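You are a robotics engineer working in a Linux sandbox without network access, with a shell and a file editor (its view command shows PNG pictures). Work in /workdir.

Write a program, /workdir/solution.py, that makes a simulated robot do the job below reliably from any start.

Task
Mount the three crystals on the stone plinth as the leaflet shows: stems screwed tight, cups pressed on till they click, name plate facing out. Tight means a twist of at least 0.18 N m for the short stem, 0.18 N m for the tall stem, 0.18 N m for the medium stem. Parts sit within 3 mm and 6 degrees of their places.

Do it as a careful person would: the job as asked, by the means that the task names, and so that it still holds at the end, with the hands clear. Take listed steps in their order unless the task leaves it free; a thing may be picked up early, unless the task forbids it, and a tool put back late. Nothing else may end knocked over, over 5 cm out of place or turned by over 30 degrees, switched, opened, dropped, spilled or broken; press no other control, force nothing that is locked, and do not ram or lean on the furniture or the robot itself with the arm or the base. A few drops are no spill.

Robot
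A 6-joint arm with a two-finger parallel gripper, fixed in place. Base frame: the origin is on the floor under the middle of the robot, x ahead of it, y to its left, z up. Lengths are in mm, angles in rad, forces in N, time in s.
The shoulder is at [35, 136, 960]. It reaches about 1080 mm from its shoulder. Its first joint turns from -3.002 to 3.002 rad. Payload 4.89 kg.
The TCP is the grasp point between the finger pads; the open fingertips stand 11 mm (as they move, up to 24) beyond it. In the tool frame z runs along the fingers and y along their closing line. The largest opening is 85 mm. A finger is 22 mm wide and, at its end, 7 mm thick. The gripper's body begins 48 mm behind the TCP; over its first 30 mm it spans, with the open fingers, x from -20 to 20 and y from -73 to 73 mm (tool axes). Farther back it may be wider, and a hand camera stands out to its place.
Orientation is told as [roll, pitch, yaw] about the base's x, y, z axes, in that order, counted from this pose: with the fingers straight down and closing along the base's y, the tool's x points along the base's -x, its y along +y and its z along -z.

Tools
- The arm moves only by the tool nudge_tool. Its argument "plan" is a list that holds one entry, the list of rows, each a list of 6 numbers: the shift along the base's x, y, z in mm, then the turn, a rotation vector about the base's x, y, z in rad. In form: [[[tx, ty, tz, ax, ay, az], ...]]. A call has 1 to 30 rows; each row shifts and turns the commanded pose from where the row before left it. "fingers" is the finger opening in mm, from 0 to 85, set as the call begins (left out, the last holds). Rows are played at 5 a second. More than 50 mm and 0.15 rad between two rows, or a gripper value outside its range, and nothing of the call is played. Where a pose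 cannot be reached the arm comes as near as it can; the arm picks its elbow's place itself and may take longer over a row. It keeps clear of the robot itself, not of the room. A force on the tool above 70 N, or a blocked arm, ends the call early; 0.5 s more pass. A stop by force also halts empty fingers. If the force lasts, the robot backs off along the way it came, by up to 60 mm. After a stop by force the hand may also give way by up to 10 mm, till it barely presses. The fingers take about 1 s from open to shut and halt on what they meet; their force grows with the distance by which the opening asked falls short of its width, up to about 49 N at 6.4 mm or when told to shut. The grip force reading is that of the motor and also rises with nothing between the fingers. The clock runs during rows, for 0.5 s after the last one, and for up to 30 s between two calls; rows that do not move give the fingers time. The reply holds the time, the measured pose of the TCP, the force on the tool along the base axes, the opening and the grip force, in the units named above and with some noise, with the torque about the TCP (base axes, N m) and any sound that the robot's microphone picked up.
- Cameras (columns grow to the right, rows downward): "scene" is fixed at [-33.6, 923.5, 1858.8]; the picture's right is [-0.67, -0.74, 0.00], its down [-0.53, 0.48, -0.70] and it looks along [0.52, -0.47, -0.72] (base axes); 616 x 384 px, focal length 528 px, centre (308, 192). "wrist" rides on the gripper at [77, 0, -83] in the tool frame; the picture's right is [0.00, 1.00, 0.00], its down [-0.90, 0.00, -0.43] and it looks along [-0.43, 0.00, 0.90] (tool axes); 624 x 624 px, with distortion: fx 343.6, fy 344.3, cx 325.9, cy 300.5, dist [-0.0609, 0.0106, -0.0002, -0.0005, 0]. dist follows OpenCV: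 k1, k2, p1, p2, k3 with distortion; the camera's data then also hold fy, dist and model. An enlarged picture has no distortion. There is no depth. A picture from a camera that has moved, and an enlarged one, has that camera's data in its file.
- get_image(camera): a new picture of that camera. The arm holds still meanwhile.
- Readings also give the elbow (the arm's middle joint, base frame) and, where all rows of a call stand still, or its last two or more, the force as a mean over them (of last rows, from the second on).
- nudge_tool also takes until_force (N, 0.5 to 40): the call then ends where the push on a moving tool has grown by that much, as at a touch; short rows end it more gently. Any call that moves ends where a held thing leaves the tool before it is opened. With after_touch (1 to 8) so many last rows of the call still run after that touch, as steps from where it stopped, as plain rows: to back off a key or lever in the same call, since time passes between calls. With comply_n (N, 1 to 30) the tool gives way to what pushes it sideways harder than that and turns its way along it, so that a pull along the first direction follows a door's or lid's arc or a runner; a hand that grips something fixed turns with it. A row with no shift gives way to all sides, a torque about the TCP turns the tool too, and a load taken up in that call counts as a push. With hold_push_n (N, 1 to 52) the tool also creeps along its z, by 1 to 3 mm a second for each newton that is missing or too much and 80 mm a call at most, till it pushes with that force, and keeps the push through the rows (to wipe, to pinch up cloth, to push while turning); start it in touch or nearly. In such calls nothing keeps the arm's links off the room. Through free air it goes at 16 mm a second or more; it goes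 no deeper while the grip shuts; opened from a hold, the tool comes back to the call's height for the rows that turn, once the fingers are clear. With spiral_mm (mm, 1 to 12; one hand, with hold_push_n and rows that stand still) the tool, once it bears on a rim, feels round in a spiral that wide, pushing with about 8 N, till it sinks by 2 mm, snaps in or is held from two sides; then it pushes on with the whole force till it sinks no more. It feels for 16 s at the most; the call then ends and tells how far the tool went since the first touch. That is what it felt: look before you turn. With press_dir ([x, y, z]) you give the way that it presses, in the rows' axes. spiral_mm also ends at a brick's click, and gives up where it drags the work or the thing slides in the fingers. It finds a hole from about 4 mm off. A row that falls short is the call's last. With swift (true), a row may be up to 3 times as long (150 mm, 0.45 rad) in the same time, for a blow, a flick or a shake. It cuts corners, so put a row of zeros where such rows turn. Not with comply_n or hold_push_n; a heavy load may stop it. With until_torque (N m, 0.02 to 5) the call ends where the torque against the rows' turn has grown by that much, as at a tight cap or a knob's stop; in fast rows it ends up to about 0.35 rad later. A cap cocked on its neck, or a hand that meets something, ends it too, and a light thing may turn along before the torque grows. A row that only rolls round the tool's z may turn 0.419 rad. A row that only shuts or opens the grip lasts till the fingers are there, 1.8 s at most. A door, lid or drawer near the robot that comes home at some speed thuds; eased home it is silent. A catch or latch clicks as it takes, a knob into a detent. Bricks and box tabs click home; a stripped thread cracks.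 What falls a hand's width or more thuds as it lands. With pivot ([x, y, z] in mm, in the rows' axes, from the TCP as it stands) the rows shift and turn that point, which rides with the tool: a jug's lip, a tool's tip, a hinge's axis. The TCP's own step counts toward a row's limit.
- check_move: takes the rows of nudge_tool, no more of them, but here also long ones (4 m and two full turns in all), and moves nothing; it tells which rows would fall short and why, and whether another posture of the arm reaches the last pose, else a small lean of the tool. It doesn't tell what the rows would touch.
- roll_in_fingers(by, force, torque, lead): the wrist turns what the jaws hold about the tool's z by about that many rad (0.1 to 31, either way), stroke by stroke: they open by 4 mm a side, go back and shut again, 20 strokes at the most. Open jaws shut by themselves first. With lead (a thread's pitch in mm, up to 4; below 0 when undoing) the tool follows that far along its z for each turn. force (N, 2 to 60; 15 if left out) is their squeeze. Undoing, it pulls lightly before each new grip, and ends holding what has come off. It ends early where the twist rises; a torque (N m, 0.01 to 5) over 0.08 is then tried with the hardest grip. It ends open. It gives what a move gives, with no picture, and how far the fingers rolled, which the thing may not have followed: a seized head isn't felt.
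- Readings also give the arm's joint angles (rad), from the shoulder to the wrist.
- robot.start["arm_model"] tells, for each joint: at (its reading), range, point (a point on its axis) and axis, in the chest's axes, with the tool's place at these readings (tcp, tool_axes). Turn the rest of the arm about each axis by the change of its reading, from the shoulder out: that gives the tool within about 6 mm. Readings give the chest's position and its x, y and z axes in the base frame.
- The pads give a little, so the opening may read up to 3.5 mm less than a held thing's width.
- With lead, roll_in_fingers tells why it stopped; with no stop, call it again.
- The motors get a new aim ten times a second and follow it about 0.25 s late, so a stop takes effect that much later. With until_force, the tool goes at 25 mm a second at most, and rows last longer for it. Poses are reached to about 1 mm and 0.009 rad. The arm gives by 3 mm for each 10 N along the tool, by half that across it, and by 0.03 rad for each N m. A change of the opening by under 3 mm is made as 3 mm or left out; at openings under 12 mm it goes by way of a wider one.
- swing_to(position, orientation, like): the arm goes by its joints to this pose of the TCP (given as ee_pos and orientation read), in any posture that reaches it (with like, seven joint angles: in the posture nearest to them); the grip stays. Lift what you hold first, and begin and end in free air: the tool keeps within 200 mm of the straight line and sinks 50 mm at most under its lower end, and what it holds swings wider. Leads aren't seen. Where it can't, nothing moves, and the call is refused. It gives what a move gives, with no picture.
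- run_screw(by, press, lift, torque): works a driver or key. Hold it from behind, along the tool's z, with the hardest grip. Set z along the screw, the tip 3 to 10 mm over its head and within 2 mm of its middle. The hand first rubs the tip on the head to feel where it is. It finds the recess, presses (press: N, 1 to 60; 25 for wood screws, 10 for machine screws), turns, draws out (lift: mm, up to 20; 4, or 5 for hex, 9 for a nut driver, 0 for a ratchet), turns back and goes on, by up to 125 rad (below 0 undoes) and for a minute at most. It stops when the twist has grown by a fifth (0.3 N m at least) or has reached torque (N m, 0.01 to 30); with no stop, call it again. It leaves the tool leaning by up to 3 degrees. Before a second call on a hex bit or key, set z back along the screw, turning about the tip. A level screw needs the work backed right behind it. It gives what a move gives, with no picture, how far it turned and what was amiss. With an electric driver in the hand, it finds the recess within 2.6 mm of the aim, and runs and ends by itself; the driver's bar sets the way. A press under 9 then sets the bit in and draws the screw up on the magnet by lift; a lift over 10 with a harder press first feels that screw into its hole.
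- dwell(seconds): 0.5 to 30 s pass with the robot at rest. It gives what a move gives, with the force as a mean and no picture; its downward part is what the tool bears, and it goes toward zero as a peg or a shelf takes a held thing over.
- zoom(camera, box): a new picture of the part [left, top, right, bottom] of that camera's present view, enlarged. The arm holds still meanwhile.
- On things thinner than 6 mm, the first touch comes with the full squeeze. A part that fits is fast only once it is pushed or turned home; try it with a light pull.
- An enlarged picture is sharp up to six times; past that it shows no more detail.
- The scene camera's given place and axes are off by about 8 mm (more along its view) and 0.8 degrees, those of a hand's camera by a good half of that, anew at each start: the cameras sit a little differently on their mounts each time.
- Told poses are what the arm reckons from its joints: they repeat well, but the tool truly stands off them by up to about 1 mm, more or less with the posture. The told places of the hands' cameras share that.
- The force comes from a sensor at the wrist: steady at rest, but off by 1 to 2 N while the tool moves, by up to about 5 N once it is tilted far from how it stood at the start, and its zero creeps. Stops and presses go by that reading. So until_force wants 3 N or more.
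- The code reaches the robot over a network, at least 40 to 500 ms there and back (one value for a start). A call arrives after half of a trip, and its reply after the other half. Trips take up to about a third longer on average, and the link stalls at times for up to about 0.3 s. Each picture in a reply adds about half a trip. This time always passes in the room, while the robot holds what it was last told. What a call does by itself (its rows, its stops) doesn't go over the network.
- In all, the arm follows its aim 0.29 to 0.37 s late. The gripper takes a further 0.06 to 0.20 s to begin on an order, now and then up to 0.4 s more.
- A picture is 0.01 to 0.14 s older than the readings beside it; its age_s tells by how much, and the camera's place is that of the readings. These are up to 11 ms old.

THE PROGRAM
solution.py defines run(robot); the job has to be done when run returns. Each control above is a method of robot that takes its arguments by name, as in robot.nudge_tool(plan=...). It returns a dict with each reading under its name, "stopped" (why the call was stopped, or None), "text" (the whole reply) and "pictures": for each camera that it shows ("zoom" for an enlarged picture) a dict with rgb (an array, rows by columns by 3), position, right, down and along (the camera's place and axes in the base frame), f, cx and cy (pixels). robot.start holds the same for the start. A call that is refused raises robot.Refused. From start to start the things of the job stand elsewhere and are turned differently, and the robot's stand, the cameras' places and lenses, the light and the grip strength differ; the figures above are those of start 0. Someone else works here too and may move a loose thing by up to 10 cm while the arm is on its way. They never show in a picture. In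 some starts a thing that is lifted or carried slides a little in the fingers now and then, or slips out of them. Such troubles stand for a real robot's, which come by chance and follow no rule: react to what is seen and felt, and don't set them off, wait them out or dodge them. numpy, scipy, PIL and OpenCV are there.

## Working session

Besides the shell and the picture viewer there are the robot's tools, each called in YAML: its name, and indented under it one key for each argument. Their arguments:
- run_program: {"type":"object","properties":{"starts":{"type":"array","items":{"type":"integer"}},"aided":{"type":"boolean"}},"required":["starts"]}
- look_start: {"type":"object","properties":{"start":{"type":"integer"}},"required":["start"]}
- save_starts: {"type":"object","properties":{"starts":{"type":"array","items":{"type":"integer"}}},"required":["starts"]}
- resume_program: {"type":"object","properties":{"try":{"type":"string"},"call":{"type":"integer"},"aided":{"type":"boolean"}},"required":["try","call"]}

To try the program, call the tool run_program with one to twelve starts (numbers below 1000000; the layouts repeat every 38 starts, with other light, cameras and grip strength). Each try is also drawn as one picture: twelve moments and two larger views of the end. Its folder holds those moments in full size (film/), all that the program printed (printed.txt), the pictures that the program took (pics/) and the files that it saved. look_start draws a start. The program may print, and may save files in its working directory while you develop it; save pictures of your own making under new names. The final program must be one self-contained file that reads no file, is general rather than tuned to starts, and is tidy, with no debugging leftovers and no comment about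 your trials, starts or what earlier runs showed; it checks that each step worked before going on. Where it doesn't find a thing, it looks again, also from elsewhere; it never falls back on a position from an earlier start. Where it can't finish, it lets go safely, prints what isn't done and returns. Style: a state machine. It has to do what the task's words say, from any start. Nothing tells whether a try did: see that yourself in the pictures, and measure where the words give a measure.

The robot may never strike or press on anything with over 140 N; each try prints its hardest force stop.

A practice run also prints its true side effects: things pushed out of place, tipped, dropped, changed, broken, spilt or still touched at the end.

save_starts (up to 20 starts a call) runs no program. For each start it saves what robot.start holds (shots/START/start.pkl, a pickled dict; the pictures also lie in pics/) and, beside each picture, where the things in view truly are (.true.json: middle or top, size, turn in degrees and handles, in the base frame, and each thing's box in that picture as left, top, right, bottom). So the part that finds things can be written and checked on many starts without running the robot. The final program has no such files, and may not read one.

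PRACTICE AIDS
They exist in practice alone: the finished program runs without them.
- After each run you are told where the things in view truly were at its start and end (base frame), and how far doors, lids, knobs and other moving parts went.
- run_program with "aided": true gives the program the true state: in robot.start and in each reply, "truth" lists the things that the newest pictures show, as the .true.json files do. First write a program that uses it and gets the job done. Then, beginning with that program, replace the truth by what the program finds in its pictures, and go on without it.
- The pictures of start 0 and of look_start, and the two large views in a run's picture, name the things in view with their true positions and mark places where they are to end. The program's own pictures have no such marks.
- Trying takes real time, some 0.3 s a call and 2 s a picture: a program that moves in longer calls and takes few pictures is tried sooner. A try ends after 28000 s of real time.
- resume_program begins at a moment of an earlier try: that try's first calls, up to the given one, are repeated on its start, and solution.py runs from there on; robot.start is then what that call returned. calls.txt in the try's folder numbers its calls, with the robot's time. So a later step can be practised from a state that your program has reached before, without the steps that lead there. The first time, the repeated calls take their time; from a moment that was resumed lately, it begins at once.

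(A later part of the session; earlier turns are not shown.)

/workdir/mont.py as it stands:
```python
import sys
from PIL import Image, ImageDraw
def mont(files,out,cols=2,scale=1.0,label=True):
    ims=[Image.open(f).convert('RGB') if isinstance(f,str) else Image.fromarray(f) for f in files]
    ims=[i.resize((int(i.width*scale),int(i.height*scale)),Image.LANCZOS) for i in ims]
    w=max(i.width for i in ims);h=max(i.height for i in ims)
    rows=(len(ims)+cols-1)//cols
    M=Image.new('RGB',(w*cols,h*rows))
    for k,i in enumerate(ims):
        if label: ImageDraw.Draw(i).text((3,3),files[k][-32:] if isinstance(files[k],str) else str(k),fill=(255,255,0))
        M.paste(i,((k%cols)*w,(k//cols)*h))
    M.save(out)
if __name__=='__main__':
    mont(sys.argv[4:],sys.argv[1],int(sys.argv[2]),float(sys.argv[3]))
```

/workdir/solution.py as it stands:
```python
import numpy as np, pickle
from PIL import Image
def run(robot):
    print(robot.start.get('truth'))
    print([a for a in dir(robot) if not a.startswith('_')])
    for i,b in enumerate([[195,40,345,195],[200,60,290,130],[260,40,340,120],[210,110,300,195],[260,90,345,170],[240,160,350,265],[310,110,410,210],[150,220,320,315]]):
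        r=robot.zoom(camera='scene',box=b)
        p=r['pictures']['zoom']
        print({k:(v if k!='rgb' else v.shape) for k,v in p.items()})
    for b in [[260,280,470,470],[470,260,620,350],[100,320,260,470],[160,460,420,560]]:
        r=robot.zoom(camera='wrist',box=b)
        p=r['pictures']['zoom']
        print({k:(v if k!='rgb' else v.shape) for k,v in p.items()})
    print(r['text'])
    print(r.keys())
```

View /tmp/m.png

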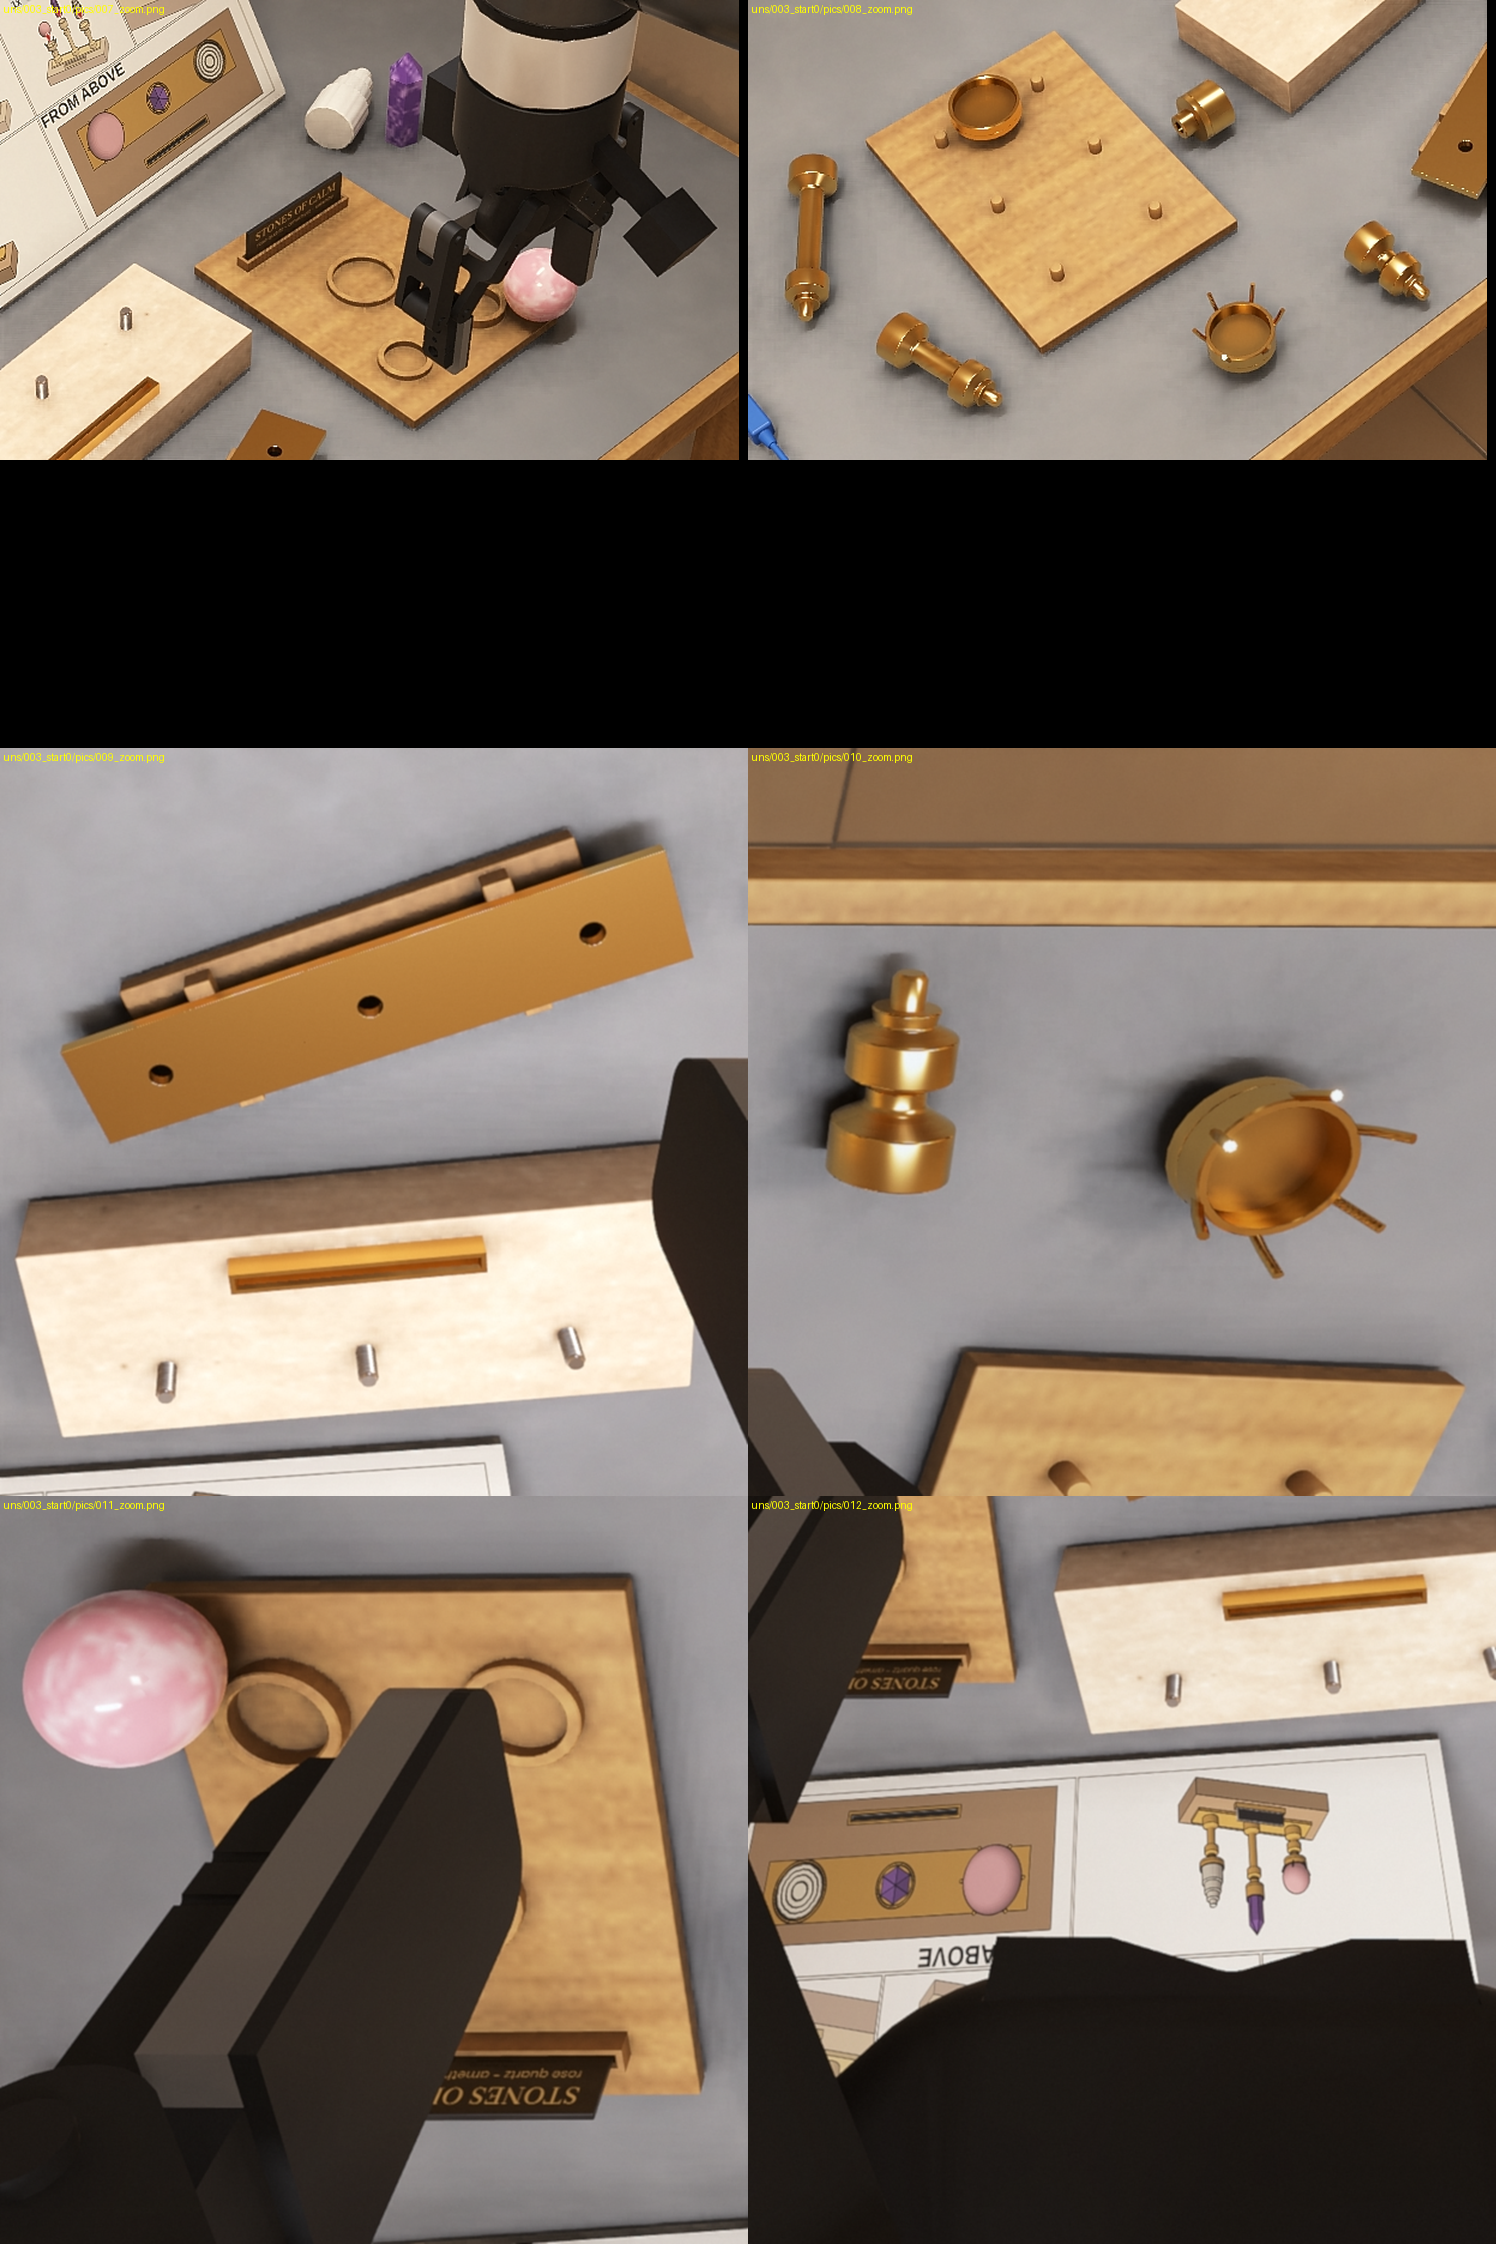

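View /tmp/m2.png

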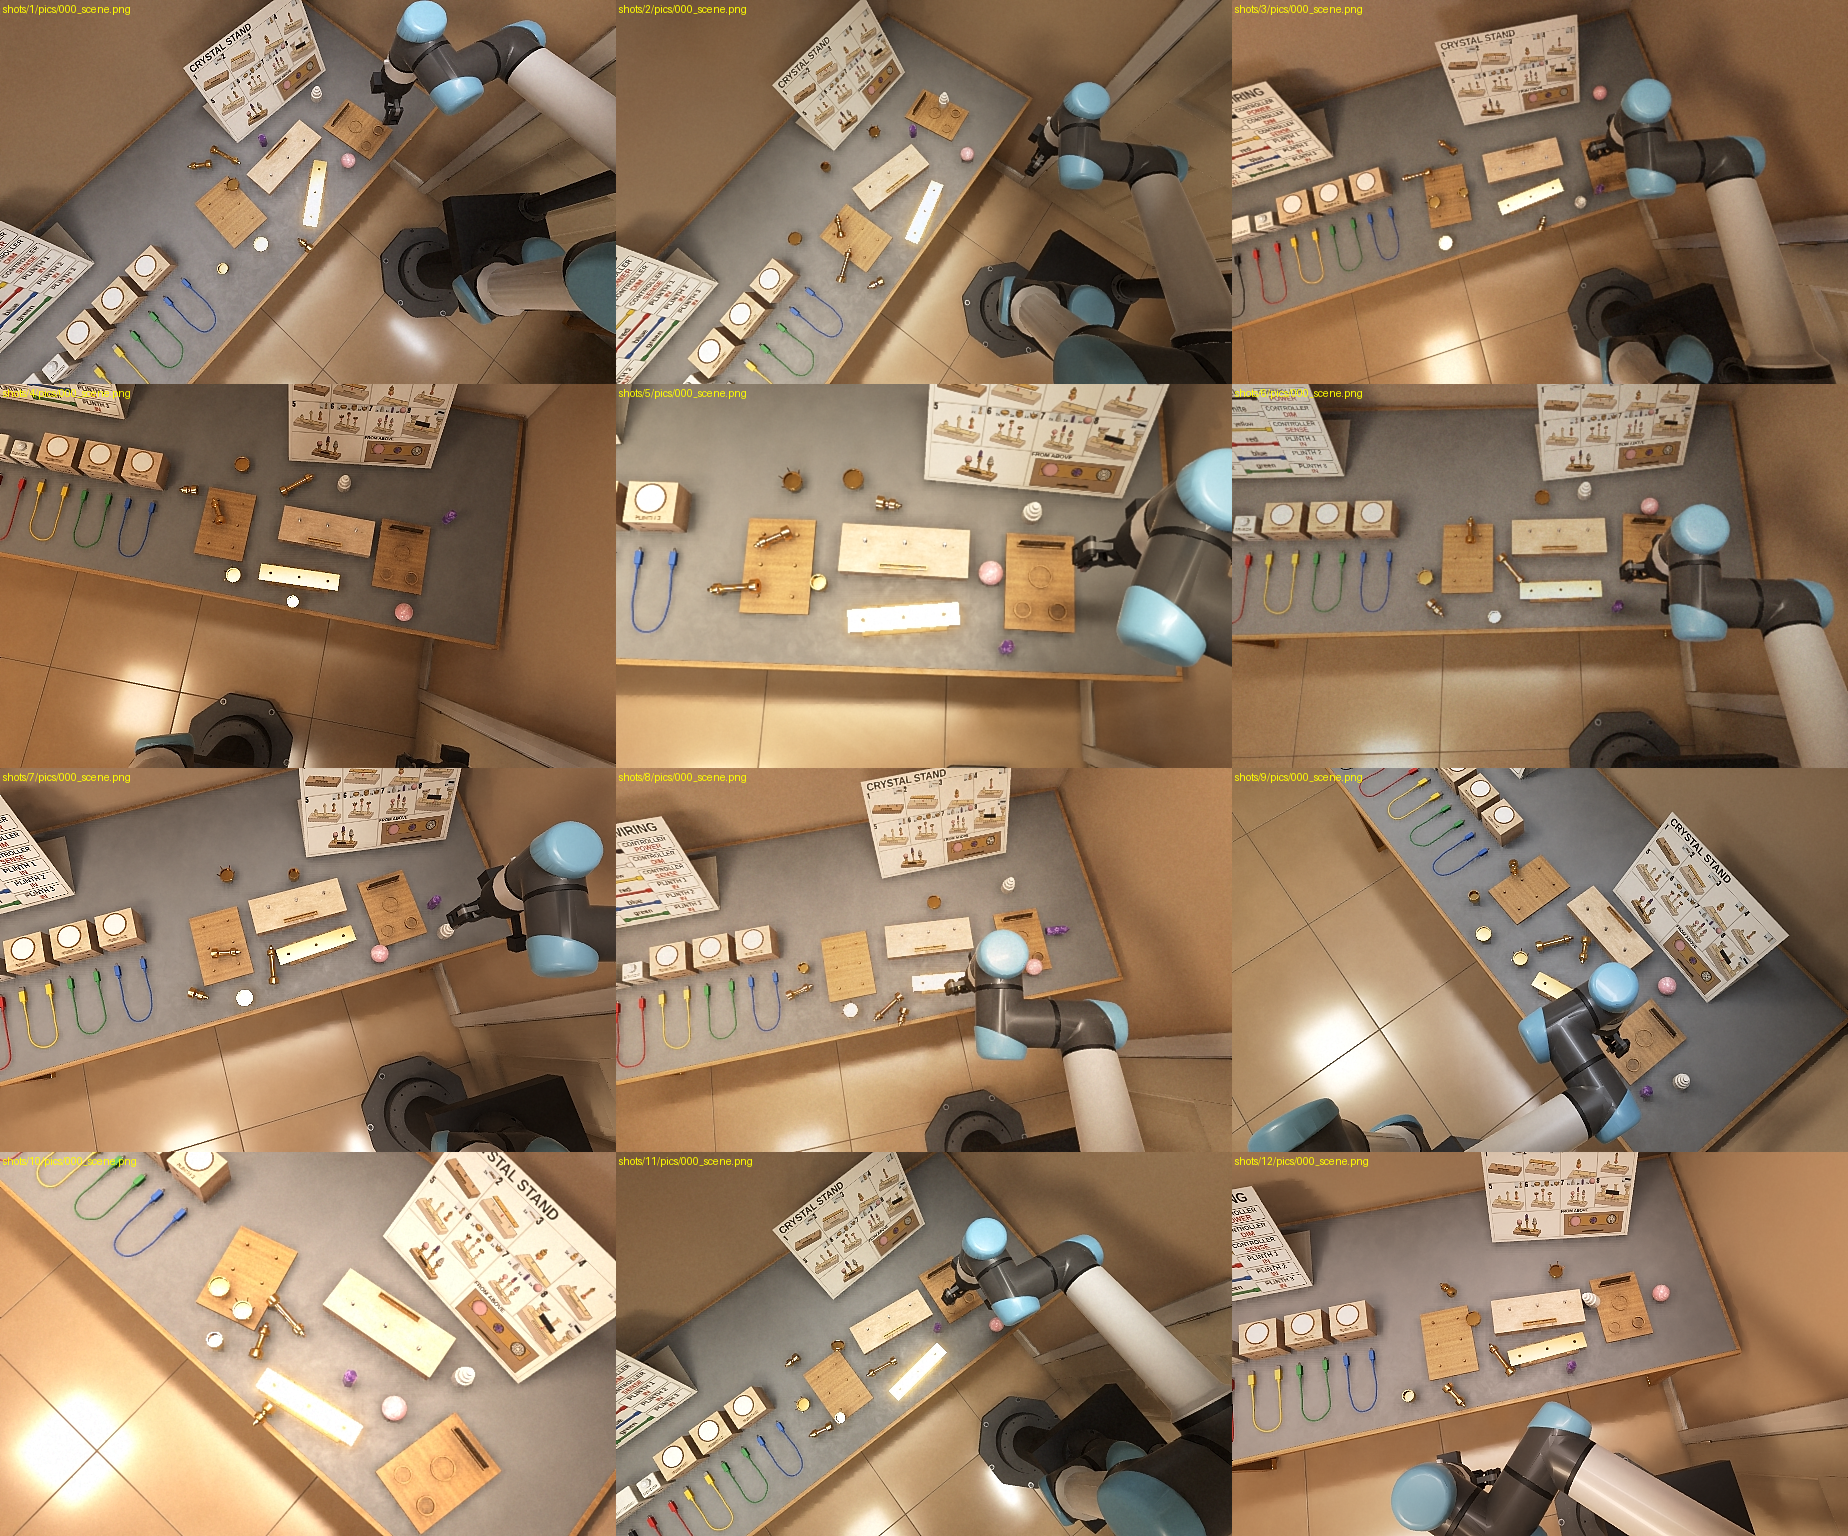

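```bash
cd /workdir; cat > tr.py <<'EOF'
import json,pickle
def truth(s):
    d={}
    for c in ('scene','wrist'):
        for t in json.load(open(f'shots/{s}/pics/000_{c}.true.json'))['things']: d[t['name']]=t
    return d
EOF
python3 - <<'EOF'
from tr import *
import collections
T=collections.defaultdict(list)
for s in range(40):
    for n,t in truth(s).items(): T[n].append((s,t))
for n in T:
    print(n)
    print('  ',' | '.join(f"{s}:{t['centre'][0]:.0f},{t['centre'][1]:.0f},{t['centre'][2]:.0f} y{t['yaw']:.0f}"+(f" t{t['tilt']}" if t['tilt'] else '') if 'size' in t else str((s,t)) for s,t in T[n][:40 if n not in('plate rest','crystal board') else 3]))
EOF
```

```text
stone plinth
   0:781,266,764 y-83 | 1:676,-386,764 y46 | 2:719,-49,764 y-104 | 3:729,224,764 y86 | 4:818,-204,764 y-90 | 5:723,226,764 y-92 | 6:740,280,764 y-90 | 7:786,299,764 y-91 | 8:772,79,764 y-95 | 9:828,320,764 y90 | 10:904,251,764 y95 | 11:754,220,764 y-96 | 12:669,168,764 y-94 | 13:418,-723,764 y70 | 14:920,262,764 y-84 | 15:722,297,764 y-92 | 16:783,205,764 y-80 | 17:760,62,764 y-100 | 18:824,211,764 y-92 | 19:725,153,764 y-114 | 20:760,197,764 y-70 | 21:712,-362,764 y-130 | 22:728,273,764 y-81 | 23:794,-84,764 y90 | 24:764,228,764 y-92 | 25:728,-305,764 y-109 | 26:730,203,764 y-69 | 27:539,-469,764 y-148 | 28:664,-24,764 y-101 | 29:750,252,764 y-62 | 30:875,31,764 y-76 | 31:861,-33,764 y47 | 32:750,191,764 y85 | 33:536,-471,764 y-135 | 34:463,-601,764 y-161 | 35:779,202,764 y78 | 36:896,271,764 y90 | 37:777,266,764 y-80 | 38:781,266,764 y-83 | 39:676,-386,764 y46
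step plate
   0:639,263,761 y-68 | 1:582,-258,761 y-102 | 2:554,-17,761 y-78 | 3:601,236,761 y-86 | 4:674,-152,761 y-88 | 5:589,223,761 y-84 | 6:589,280,761 y-89 | 7:665,280,761 y-87 | 8:630,45,761 y-97 | 9:614,229,761 y-68 | 10:667,258,761 y-80 | 11:570,250,761 y-82 | 12:556,166,761 y-87 | 13:286,-630,761 y-132 | 14:654,182,761 y-76 | 15:580,290,761 y-67 | 16:652,233,761 y-80 | 17:640,80,761 y-90 | 18:672,237,761 y-97 | 19:556,220,761 y-91 | 20:573,271,761 y-98 | 21:627,-230,761 y-143 | 22:551,265,761 y-80 | 23:579,-76,761 y-70 | 24:648,182,761 y-81 | 25:575,-363,761 y-84 | 26:583,198,761 y-89 | 27:417,-365,761 y-128 | 28:545,-45,761 y-90 | 29:593,272,761 y-88 | 30:689,-5,761 y-98 | 31:689,-32,761 y-90 | 32:562,266,761 y-111 | 33:435,-416,761 y-142 | 34:369,-466,761 y-136 | 35:596,158,761 y-64 | 36:661,276,761 y-83 | 37:630,281,761 y-104 | 38:639,263,761 y-68 | 39:582,-258,761 y-102
name plate
   0:812,29,765 y-89 | 1:479,-532,765 y-130 | 2:811,-343,765 y-84 | 3:712,-56,765 y-95 | 4:865,-425,765 y-90 | 5:747,-53,765 y-92 | 6:782,24,765 y-95 | 7:789,43,765 y-88 | 8:785,-207,765 y-92 | 9:765,25,765 y-90 | 10:814,-28,765 y-103 | 11:801,-17,765 y-95 | 12:715,-75,765 y-90 | 13:204,-932,765 y-135 | 14:956,6,765 y-93 | 15:794,-4,765 y-96 | 16:741,-38,765 y-93 | 17:777,-250,765 y-122 | 18:924,-68,765 y-91 | 19:715,-75,765 y-90 | 20:765,-25,765 y-90 | 21:617,-596,765 y-109 | 22:798,44,765 y-91 | 23:825,-366,765 y-81 | 24:793,-35,765 y-84 | 25:713,-604,765 y-78 | 26:792,-39,765 y-89 | 27:451,-711,765 y-128 | 28:750,-269,765 y-56 | 29:775,12,765 y-88 | 30:939,-238,765 y-92 | 31:869,-326,765 y-108 | 32:765,-25,765 y-90 | 33:354,-620,765 y-125 | 34:311,-771,765 y-135 | 35:724,-56,765 y-86 | 36:865,25,765 y-90 | 37:839,43,765 y-89 | 38:812,29,765 y-89 | 39:479,-532,765 y-130
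rose quartz ball
   0:650,-35,774 y91 | 1:467,-361,764 y-110 | 2:553,-275,764 y80 | 3:883,-110,764 y45 | 4:632,-451,764 y-59 | 5:684,51,764 y90 | 6:827,18,764 y82 | 7:593,119,764 y35 | 8:619,-209,774 y-167 | 9:841,93,764 y14 | 10:776,131,764 y129 | 11:536,-51,764 y135 | 12:649,-197,764 y-66 | 13:245,-527,764 y164 | 14:868,-113,764 y41 | 15:710,115,764 y13 | 16:865,-111,764 y168 | 17:597,-119,764 y170 | 18:670,-172,764 y-66 | 19:511,46,764 y18 | 20:579,-161,764 y-93 | 21:424,-448,764 y-29 | 22:755,-101,764 y-56 | 23:545,-245,764 y29 | 24:711,-109,774 y55 | 25:468,-362,764 y70 | 26:492,290,764 y142 | 27:256,-526,764 y49 | 28:502,-412,764 y-50 | 29:848,-6,764 y-155 | 30:649,-310,764 y77 | 31:668,-384,764 y25 | 32:614,-168,764 y-126 | 33:170,-713,764 y38 | 34:364,-807,764 y-25 | 35:780,-189,764 y8 | 36:809,-114,764 y-137 | 37:583,121,764 y-79 | 38:650,-35,774 y91 | 39:467,-362,764 y-110
amethyst point
   0:842,-109,778 y43 | 1:748,-444,778 y-89 | 2:760,-232,778 y-55 | 3:553,12,788 y13 | 4:921,-537,778 y163 | 5:535,21,778 y-122 | 6:540,132,778 y-118 | 7:690,-73,778 y78 | 8:722,-324,751 y-41 t90 | 9:606,-82,778 y-155 | 10:761,233,778 y152 | 11:644,113,778 y-85 | 12:488,114,778 y95 | 13:327,-888,778 y154 | 14:791,-158,778 y-6 | 15:580,13,778 y163 | 16:704,-171,778 y-76 | 17:675,-242,788 y-167 | 18:805,-181,751 y176 t90 | 19:775,-148,778 y99 | 20:511,38,778 y180 | 21:796,-459,778 y-140 | 22:566,-117,778 y-145 | 23:809,-258,751 y26 t90 | 24:529,74,778 y30 | 25:493,-256,778 y-43 | 26:730,-86,788 y-17 | 27:172,-706,778 y91 | 28:524,-193,778 y-13 | 29:527,-4,778 y-66 | 30:598,32,778 y92 | 31:716,-263,788 y117 | 32:814,19,778 y-92 | 33:311,-817,778 y-142 | 34:237,-689,788 y147 | 35:851,-149,778 y152 | 36:717,-93,778 y-22 | 37:872,-95,778 y128 | 38:842,-109,778 y43 | 39:747,-444,778 y-89
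selenite tower
   0:881,-93,759 y24 t91 | 1:558,-613,774 y133 | 2:742,-400,784 y-161 | 3:533,83,774 y-85 | 4:967,-229,774 y-143 | 5:814,-34,774 y86 | 6:879,200,774 y-142 | 7:604,-79,774 y55 | 8:893,-206,774 y86 | 9:697,-118,774 y-55 | 10:917,66,774 y-173 | 11:713,-152,774 y31 | 12:671,16,778 y-82 t32 | 13:97,-725,774 y-106 | 14:729,-74,774 y114 | 15:558,93,774 y49 | 16:891,188,774 y1 | 17:862,-192,774 y-55 | 18:694,20,774 y16 | 19:479,-62,774 y-71 | 20:865,-130,774 y-20 | 21:752,-544,774 y120 | 22:862,240,774 y-69 | 23:573,-322,774 y-29 | 24:524,-99,774 y-117 | 25:819,-514,774 y-61 | 26:559,11,774 y-40 | 27:353,-678,784 y-172 | 28:458,-102,774 y121 | 29:547,54,774 y-146 | 30:701,-239,758 y-99 t91 | 31:638,-217,774 y102 | 32:643,106,774 y123 | 33:535,-636,774 y-43 | 34:195,-820,774 y179 | 35:811,-14,774 y165 | 36:792,200,774 y89 | 37:791,88,784 y10 | 38:881,-93,759 y24 t91 | 39:558,-613,774 y133
short stem
   0:577,424,753 y-108 t95 | 1:625,-95,753 y19 t95 | 2:545,266,753 y130 t95 | 3:507,225,753 y-104 t95 | 4:868,212,753 y29 t95 | 5:828,263,753 y-28 t95 | 6:547,616,753 y-67 t95 | 7:619,623,753 y-47 t95 | 8:553,204,753 y-142 t95 | 9:733,642,762 y58 t74 | 10:594,315,753 y-103 t95 | 11:847,558,753 y159 t95 | 12:802,414,753 y106 t95 | 13:640,-605,753 y-104 t95 | 14:622,477,753 y104 t95 | 15:816,354,753 y-126 t95 | 16:631,382,753 y74 t95 | 17:864,285,753 y7 t95 | 18:707,384,753 y-92 t95 | 19:529,449,756 y175 t119 | 20:549,525,753 y168 t95 | 21:913,-284,753 y19 t95 | 22:658,572,763 y-69 t95 | 23:850,233,753 y-45 t95 | 24:661,393,753 y-96 t95 | 25:589,-196,753 y164 t95 | 26:709,379,753 y-82 t95 | 27:868,-306,753 y38 t95 | 28:503,240,753 y28 t95 | 29:630,560,763 y66 t95 | 30:635,152,753 y88 t95 | 31:624,108,753 y93 t95 | 32:680,417,753 y60 t95 | 33:824,-230,753 y143 t95 | 34:334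,-387,753 y69 t95 | 35:676,499,763 y-117 t95 | 36:873,512,760 y-17 t77 | 37:771,516,763 y155 t95 | 38:577,424,753 y-108 t95 | 39:625,-95,753 y19 t95
claw cup
   0:599,521,757 y3 | 1:848,-297,767 y-62 | 2:878,-154,757 y-30 | 3:681,549,767 y82 | 4:647,29,757 y78 | 5:872,470,757 y-160 | 6:634,648,757 y-109 | 7:935,469,757 y-98 | 8:603,346,757 y106 | 9:576,403,757 y45 | 10:724,490,767 y-166 | 11:708,603,757 y153 | 12:787,87,757 y157 | 13:543,-580,767 y-120 | 14:766,326,757 y-60 | 15:836,644,757 y172 | 16:768,425,767 y159 | 17:958,378,757 y-116 | 18:911,473,767 y81 | 19:831,362,757 y-87 | 20:581,645,757 y-136 | 21:1044,-290,757 y164 | 22:887,570,757 y-100 | 23:602,141,767 y-113 | 24:713,645,757 y17 | 25:488,-63,757 y96 | 26:852,526,757 y-9 | 27:794,-213,757 y-87 | 28:453,77,757 y-113 | 29:709,455,757 y141 | 30:799,423,757 y52 | 31:631,201,757 y-74 | 32:844,522,767 y-70 | 33:717,-148,757 y177 | 34:742,-597,757 y120 | 35:610,332,757 y179 | 36:738,436,757 y-71 | 37:638,678,757 y27 | 38:599,521,757 y3 | 39:847,-297,767 y-62
tall stem
   0:827,667,753 y146 t91 | 1:873,-400,754 y59 t91 | 2:659,274,759 y175 t84 | 3:792,589,758 y85 t99 | 4:945,-96,753 y-49 t91 | 5:639,570,758 y148 t99 | 6:649,410,753 y-59 t91 | 7:647,410,754 y87 t91 | 8:589,240,754 y37 t91 | 9:685,385,753 y-22 t91 | 10:778,414,757 y-34 t98 | 11:653,338,753 y81 t91 | 12:558,299,754 y115 t91 | 13:615,-563,759 y-67 t84 | 14:608,372,750 y111 t84 | 15:857,508,753 y106 t91 | 16:875,563,754 y31 t91 | 17:881,214,753 y76 t91 | 18:921,276,753 y-138 t91 | 19:689,491,759 y5 t98 | 20:781,606,753 y-39 t91 | 21:880,-386,753 y51 t91 | 22:751,417,754 y93 t91 | 23:680,-76,753 y-94 t91 | 24:579,495,754 y-166 t91 | 25:818,-127,753 y-132 t91 | 26:673,620,753 y12 t91 | 27:721,-133,753 y96 t91 | 28:886,90,753 y-136 t91 | 29:555,520,753 y30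 t91 | 30:731,187,758 y-61 t99 | 31:947,242,759 y-55 t85 | 32:877,375,753 y-152 t91 | 33:519,-217,753 y147 t91 | 34:588,-319,763 y-33 t91 | 35:731,532,753 y84 t91 | 36:801,346,753 y-96 t91 | 37:729,590,759 y132 t84 | 38:827,667,753 y146 t91 | 39:873,-401,754 y59 t91
deep cup
   0:744,437,756 y179 t90 | 1:875,-32,756 y-98 | 2:930,56,756 y-19 | 3:682,445,766 y-49 | 4:604,-148,756 y119 | 5:653,396,756 y-16 | 6:519,458,756 y-84 | 7:882,283,756 y63 | 8:755,464,756 y-177 | 9:586,639,756 y-81 | 10:641,489,756 y174 | 11:601,530,766 y-87 | 12:507,562,756 y-102 | 13:436,-391,756 y-20 | 14:691,440,766 y71 | 15:693,584,766 y-69 | 16:670,598,756 y-67 | 17:869,65,756 y180 | 18:645,534,756 y-86 | 19:491,354,756 y8 | 20:715,433,766 y-74 | 21:1065,-78,756 y174 | 22:670,671,756 y-15 | 23:753,264,756 y90 | 24:883,263,756 y-70 | 25:905,-65,756 y87 | 26:816,614,756 y-3 | 27:691,-365,766 y-29 | 28:874,284,756 y-77 | 29:609,433,756 y111 | 30:627,259,756 y-59 | 31:620,-133,756 y165 | 32:684,381,756 y158 | 33:586,-251,766 y-124 | 34:810,-374,756 y-68 | 35:817,468,766 y-145 | 36:715,558,766 y-32 | 37:584,503,756 y56 | 38:744,437,756 y179 t90 | 39:875,-32,756 y-98
medium stem
   0:698,657,753 y-166 t92 | 1:962,-373,753 y-63 t92 | 2:755,188,763 y-117 t92 | 3:863,463,753 y-39 t92 | 4:821,113,763 y107 t92 | 5:742,499,763 y-166 t92 | 6:770,526,763 y0 t92 | 7:711,522,763 y169 t92 | 8:691,483,753 y-159 t92 | 9:733,313,753 y-138 t92 | 10:706,422,753 y-51 t92 | 11:608,609,753 y156 t92 | 12:480,440,753 y137 t92 | 13:362,-485,753 y107 t92 | 14:645,541,753 y-18 t92 | 15:545,515,753 y-69 t92 | 16:569,332,753 y141 t92 | 17:556,115,753 y-131 t92 | 18:850,559,753 y88 t92 | 19:553,540,753 y70 t92 | 20:702,370,753 y-113 t92 | 21:930,-157,760 y-23 t81 | 22:536,430,753 y-116 t92 | 23:641,315,753 y-167 t92 | 24:593,406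,753 y-110 t92 | 25:522,-148,753 y170 t92 | 26:849,422,753 y-7 t92 | 27:562,-250,753 y126 t92 | 28:671,197,763 y-125 t92 | 29:843,555,753 y67 t92 | 30:647,336,753 y-102 t92 | 31:954,177,753 y13 t92 | 32:641,602,753 y161 t92 | 33:646,-317,763 y-117 t93 | 34:479,-314,753 y135 t92 | 35:693,563,753 y77 t92 | 36:717,279,753 y-106 t92 | 37:910,418,753 y30 t92 | 38:698,657,753 y-166 t92 | 39:962,-373,753 y-63 t92
wide cup
   0:833,535,760 y-66 | 1:760,-101,750 y116 | 2:848,306,750 y161 | 3:540,549,750 y36 | 4:973,74,750 y-84 | 5:881,342,750 y3 | 6:866,323,750 y-51 | 7:577,506,750 y124 | 8:888,37,750 y-155 | 9:539,528,750 y-13 | 10:730,563,760 y162 | 11:796,409,755 y70 t42 | 12:691,354,750 y38 | 13:704,-498,750 y67 | 14:731,639,750 y-42 | 15:622,654,750 y132 | 16:930,381,750 y-34 | 17:583,330,750 y178 | 18:769,610,750 y175 | 19:480,284,750 y157 | 20:803,474,753 y39 t36 | 21:843,-49,760 y106 | 22:616,432,750 y-3 | 23:687,24,750 y-79 | 24:734,444,760 y165 | 25:663,76,750 y124 | 26:513,438,750 y-35 | 27:603,-177,750 y169 | 28:836,221,750 y65 | 29:763,615,760 y-55 | 30:825,279,760 y-123 | 31:833,336,750 y-32 | 32:611,487,750 y80 | 33:660,-529,750 y-8 | 34:610,-194,750 y85 | 35:810,409,760 y-150 | 36:952,455,750 y1 | 37:991,483,750 y30 | 38:833,535,760 y-66 | 39:760,-101,750 y116
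plate rest
   0:639,263,749 y-68 | 1:582,-258,749 y-102 | 2:554,-17,749 y-78
crystal board
   0:737,28,749 y-89 | 1:422,-483,749 y-130 | 3:637,-50,749 y-95
crystal stand leaflet
   5:970,-25,873 y-94 | 11:1054,128,873 y-86
peg board
   8:740,335,749 y-90 | 13:551,-514,749 y-130 | 15:695,522,749 y-91 | 20:690,485,749 y-90 | 26:690,485,749 y-90 | 27:690,-286,749 y-135 | 28:640,235,749 y-90 | 34:619,-357,749 y-135
blue lead
   (13, {'name': 'blue lead', 'centre': [669.0, -258.0, 743.0], 'corners': [[745.0, -283.0, 746.0], [649.0, -206.0, 742.0], [618.0, -234.0, 742.0], [694.0, -334.0, 746.0]], 'top_z': 747.0, 'box': [305, 447, 397, 509]}) | (34, {'name': 'blue lead', 'centre': [739.0, -116.0, 743.0], 'corners': [[815.0, -142.0, 746.0], [720.0, -64.0, 742.0], [689.0, -93.0, 742.0], [764.0, -193.0, 746.0]], 'top_z': 747.0, 'box': [338, 300, 434, 382]})
blue plug
   34:830,-157,746 y-135 t90
```

```bash
cd /workdir; python3 mont.py /tmp/m2.png 3 1 $(for i in 13 14 19 20 21 23 25 27 30 31 33 34; do echo shots/$i/pics/000_scene.png; done); pip --version; python3 --version; python3 -c "import mujoco" ; python3 -c "import torch"; python3 -c "import sklearn"; python3 -c "import numba"; which gcc g++ cc; python3 -c "
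import pkgutil
print([m.name for m in pkgutil.iter_modules() if 'site-packages' in str(m.module_finder) or 'dist-packages' in str(m.module_finder)])"; lscpu | head -20
```

```text
Python 3.13.15
['OpenGL', 'PIL', 'absl', 'etils', 'fsspec', 'glfw', 'importlib_resources', 'mujoco', 'numpy', 'scipy', 'typing_extensions', 'zipp']bash: pip: command not found
Traceback (most recent call last):
  File "<string>", line 1, in <module>
    import torch
ModuleNotFoundError: No module named 'torch'
Traceback (most recent call last):
  File "<string>", line 1, in <module>
    import sklearn
ModuleNotFoundError: No module named 'sklearn'
Traceback (most recent call last):
  File "<string>", line 1, in <module>
    import numba
ModuleNotFoundError: No module named 'numba'
which: no gcc in (/usr/local/sbin:/usr/local/bin:/usr/sbin:/usr/bin:/sbin:/bin)
which: no g++ in (/usr/local/sbin:/usr/local/bin:/usr/sbin:/usr/bin:/sbin:/bin)
which: no cc in (/usr/local/sbin:/usr/local/bin:/usr/sbin:/usr/bin:/sbin:/bin)
bash: lscpu: command not found
```

View /tmp/m2.png

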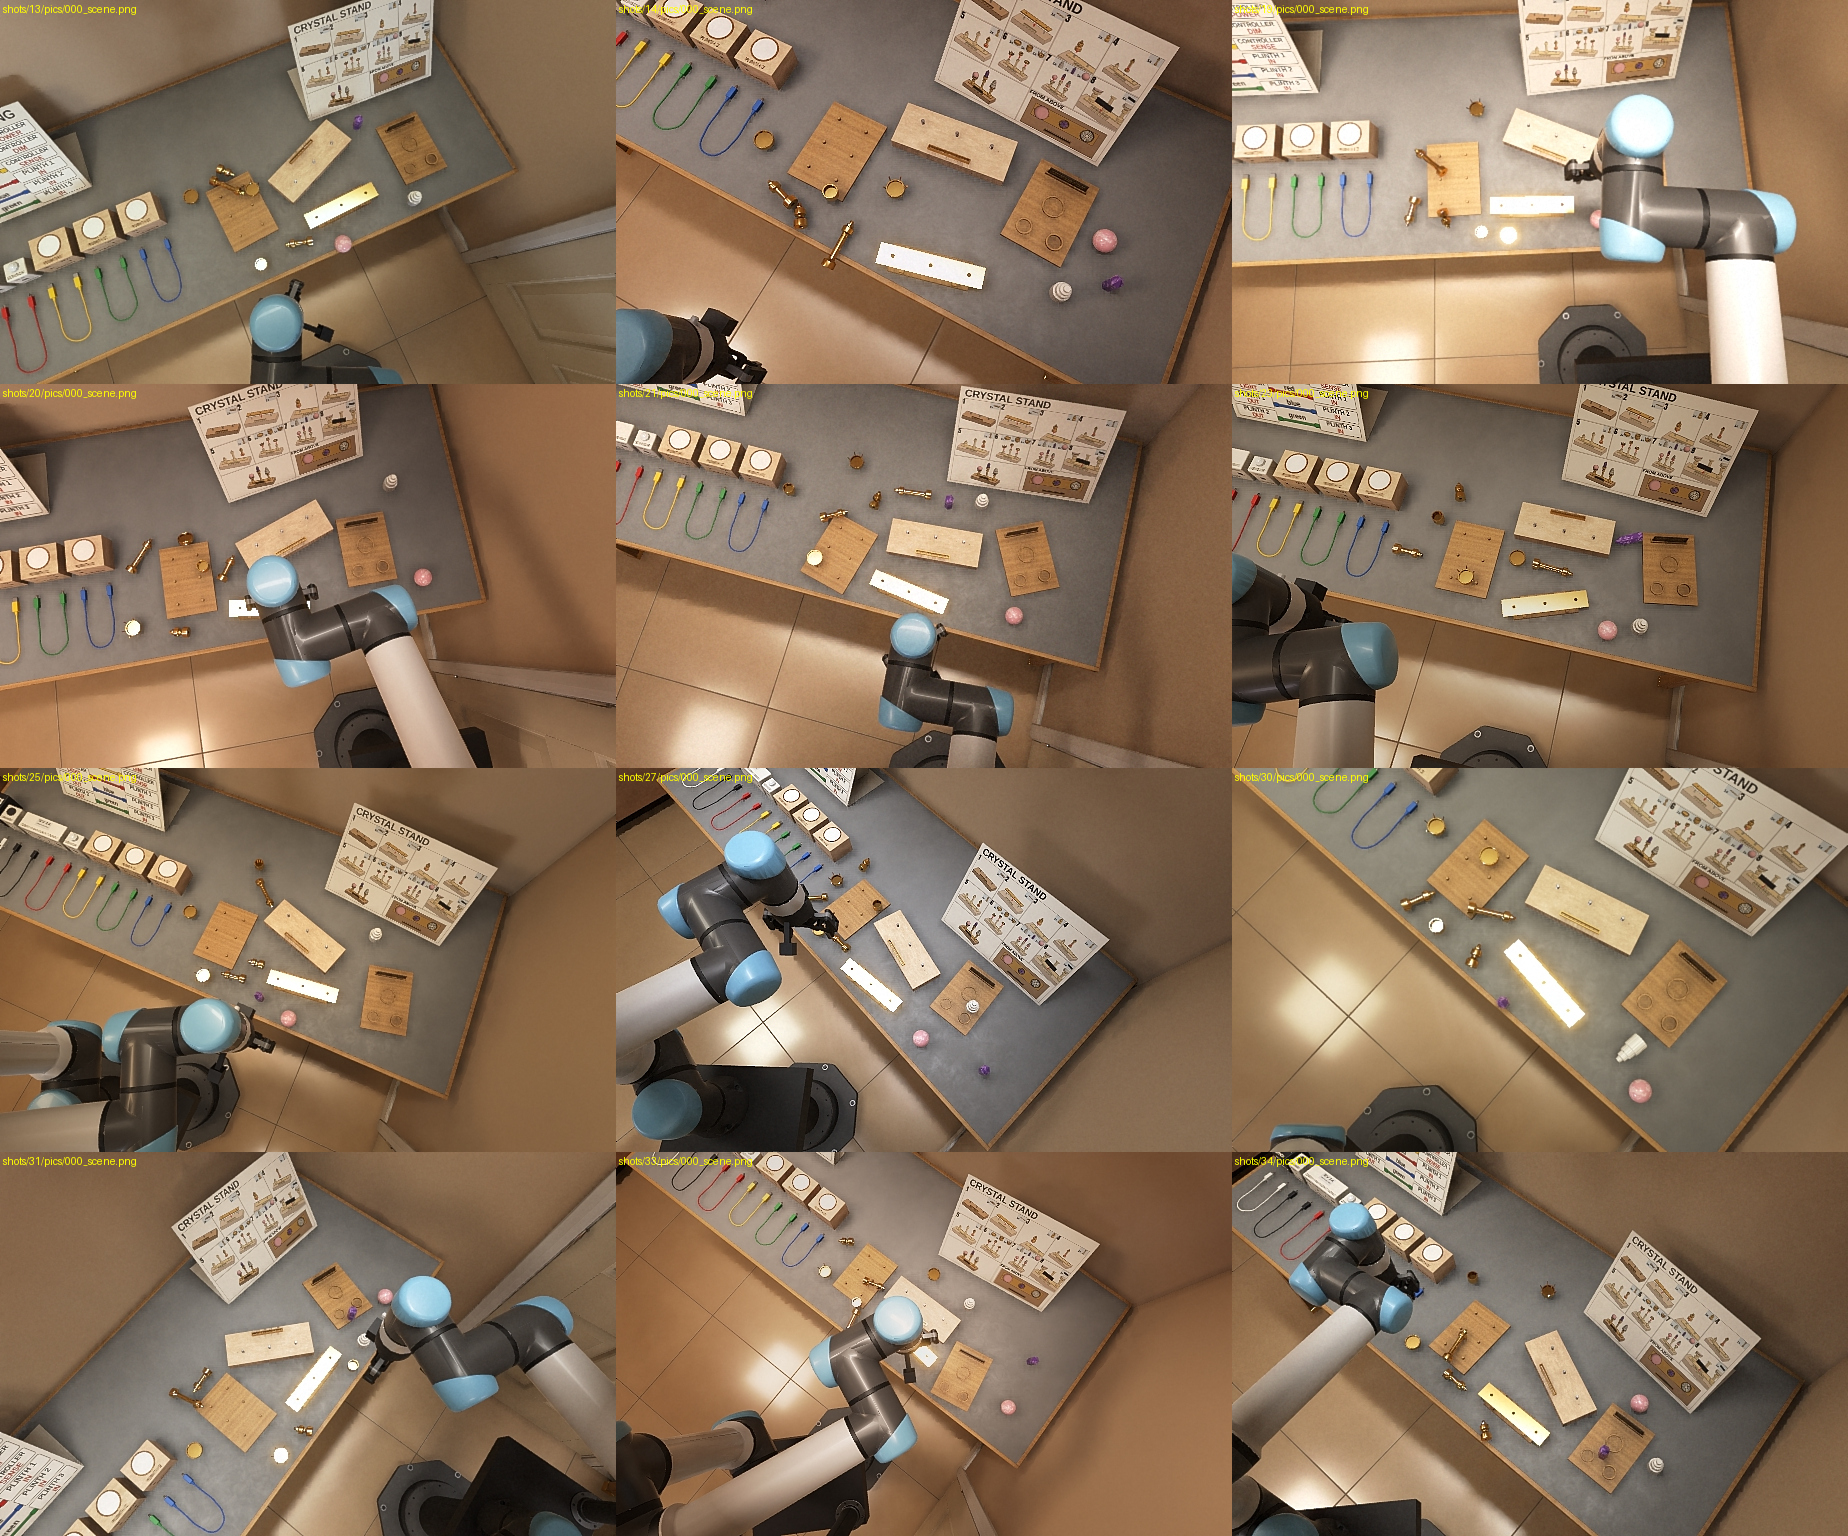

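View /workdir/runs/003_start0/film.png

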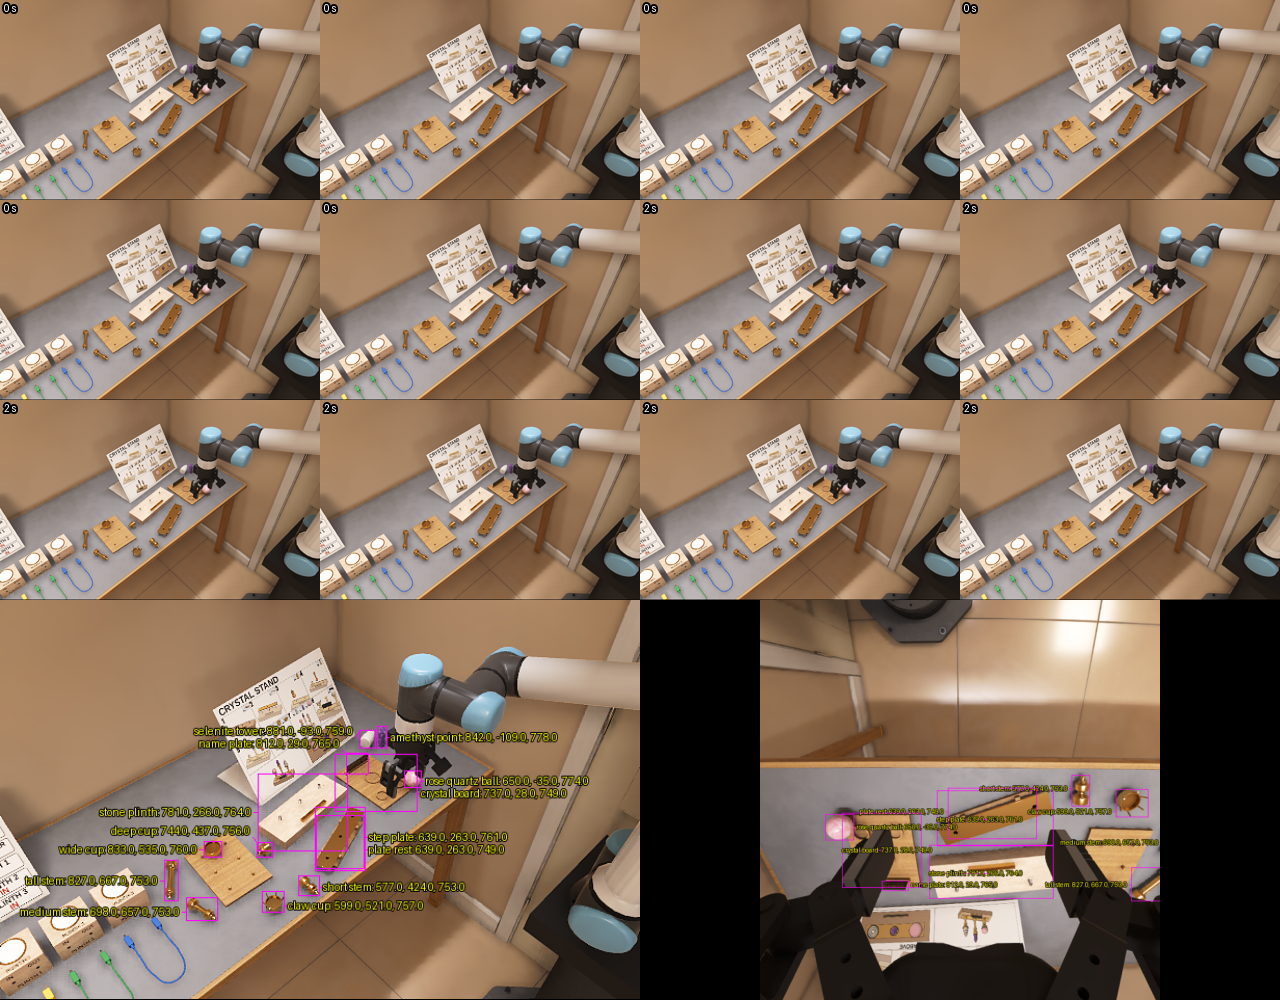

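```bash
mkdir -p /workdir/dev; cd /workdir; cat > dev/base.py <<'EOF'
import numpy as np, time, pickle
from scipy.spatial.transform import Rotation as Rot
R0=np.diag([-1.,1.,-1.])
def rv(v): return Rot.from_rotvec(v).as_matrix()
def Rof(o): return Rot.from_euler('xyz',o).as_matrix()@R0
def down(yaw=0,pitch=0): return rv([0,0,yaw])@rv([0,pitch,0])@R0
class A:
    def __init__(s,robot):
        s.r=robot; s.last=robot.start; s.n=0; s.log=[]; s.truth={}; s.take(robot.start,'start',{})
    def take(s,r,name,kw):
        if 'ee_pos' in r:
            s.p=np.array(r['ee_pos']); s.R=Rof(r['orientation']); s.last=r
        for t in r.get('truth') or []: s.truth[t['name']]=t
        s.log.append((name,kw,{k:v for k,v in r.items() if k!='pictures'}))
    def call(s,name,show=False,**kw):
        t=time.time()
        r=getattr(s.r,name)(**kw); s.n+=1
        s.take(r,name,kw)
        extra=[l for l in r['text'].split('\n') if l.split(':')[0] not in ('time_s','ee_pos','orientation','contact_force','moment','finger_gap','finger_force','joint angles','elbow','chest position','chest axes')]
        if name not in('zoom','get_image'):
            print(s.n,name,'%.1fs'%(time.time()-t),r.get('time_s'),r.get('ee_pos'),r.get('orientation'),'F',r.get('contact_force'),'M',r.get('moment'),'g',r.get('finger_gap'),r.get('finger_force'),r['stopped'],extra,list(r.get('pictures') or []),flush=True)
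        return r
    def rows(s,p,R,step=45,astep=.14):
        d=np.array(p,float)-s.p; w=Rot.from_matrix(R@s.R.T).as_rotvec()
        n=int(max(1,np.ceil(np.linalg.norm(d)/step),np.ceil(np.linalg.norm(w)/astep)))
        return [list(d/n)+list(w/n)]*n
    def go(s,p,R=None,step=45,astep=.14,still=0,**kw):
        if R is None: R=s.R
        rows=s.rows(p,R,step,astep)+[[0]*6]*still
        while rows:
            r=s.call('nudge_tool',plan=[[[float(x) for x in q] for q in rows[:30]]],**kw); rows=rows[30:]
            if r['stopped']: break
        return r
    def grip(s,g,n=1): return s.call('nudge_tool',plan=[[[0]*6]*n],fingers=g)
    def cam_pose(s,target,dist,yaw,lean=0):
        # tool pose such that camera's upper free field looks at target; lean>0: tool tip tilts to -x tool side
        R=down(yaw,lean)
        ray=R@np.array([-0.15,0,0.989])
        c=np.array(target)-dist*ray
        return c-R@np.array([77,0,-83.]),R
    def zoom_at(s,target,rad):
        c=s.p+s.R@np.array([77,0,-83.]); v=s.R.T@(np.array(target)-c)
        x=v[1]; y=v@[-.9028,0,-.43]; z=v@[-.43,0,.9028]
        u=325.9+343.6*x/z; w=300.5+344.3*y/z; h=max(52,343.6*rad/z)
        return s.call('zoom',camera='wrist',box=[int(max(0,u-h)),int(max(0,w-h)),int(min(624,u+h)),int(min(624,w+h))])
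    def save(s): pickle.dump(s.log,open('log.pkl','wb'))
EOF
cat > dev/e1.py <<'EOF'
def run(robot):
    a=A(robot)
    import os,sys
    print(os.getcwd(),os.cpu_count(),sys.version)
    T=a.truth
    c=np.array(T['stone plinth']['centre'])
    for yaw,d,lean in [(0,380,0),(0,260,0),(1.3,300,0),(2.6,300,0),(1.3,330,-.4),(-1.3,300,0),(-2.6,330,0),(-1.3,300,-.5),(0,300,-.6)]:
        p,R=a.cam_pose(c+[-40,0,0],d,yaw,lean)
        r=a.go(p,R,still=1)
        print('   aim',p.round(1),r['joint angles'])
        a.zoom_at(c,140)
    print(r['text'])
    r=a.call('check_move',plan=[[[600,0,0,0,0,0]]]); print(r)
    try:
        r=a.call('swing_to',position=[600,400,1000],orientation=[0,0,0]); print(r)
    except robot.Refused as e: print('refused',e)
    a.call('get_image',camera='wrist')
    a.save()
EOF
cat dev/base.py dev/e1.py > solution.py
```

```text
(no output)
```

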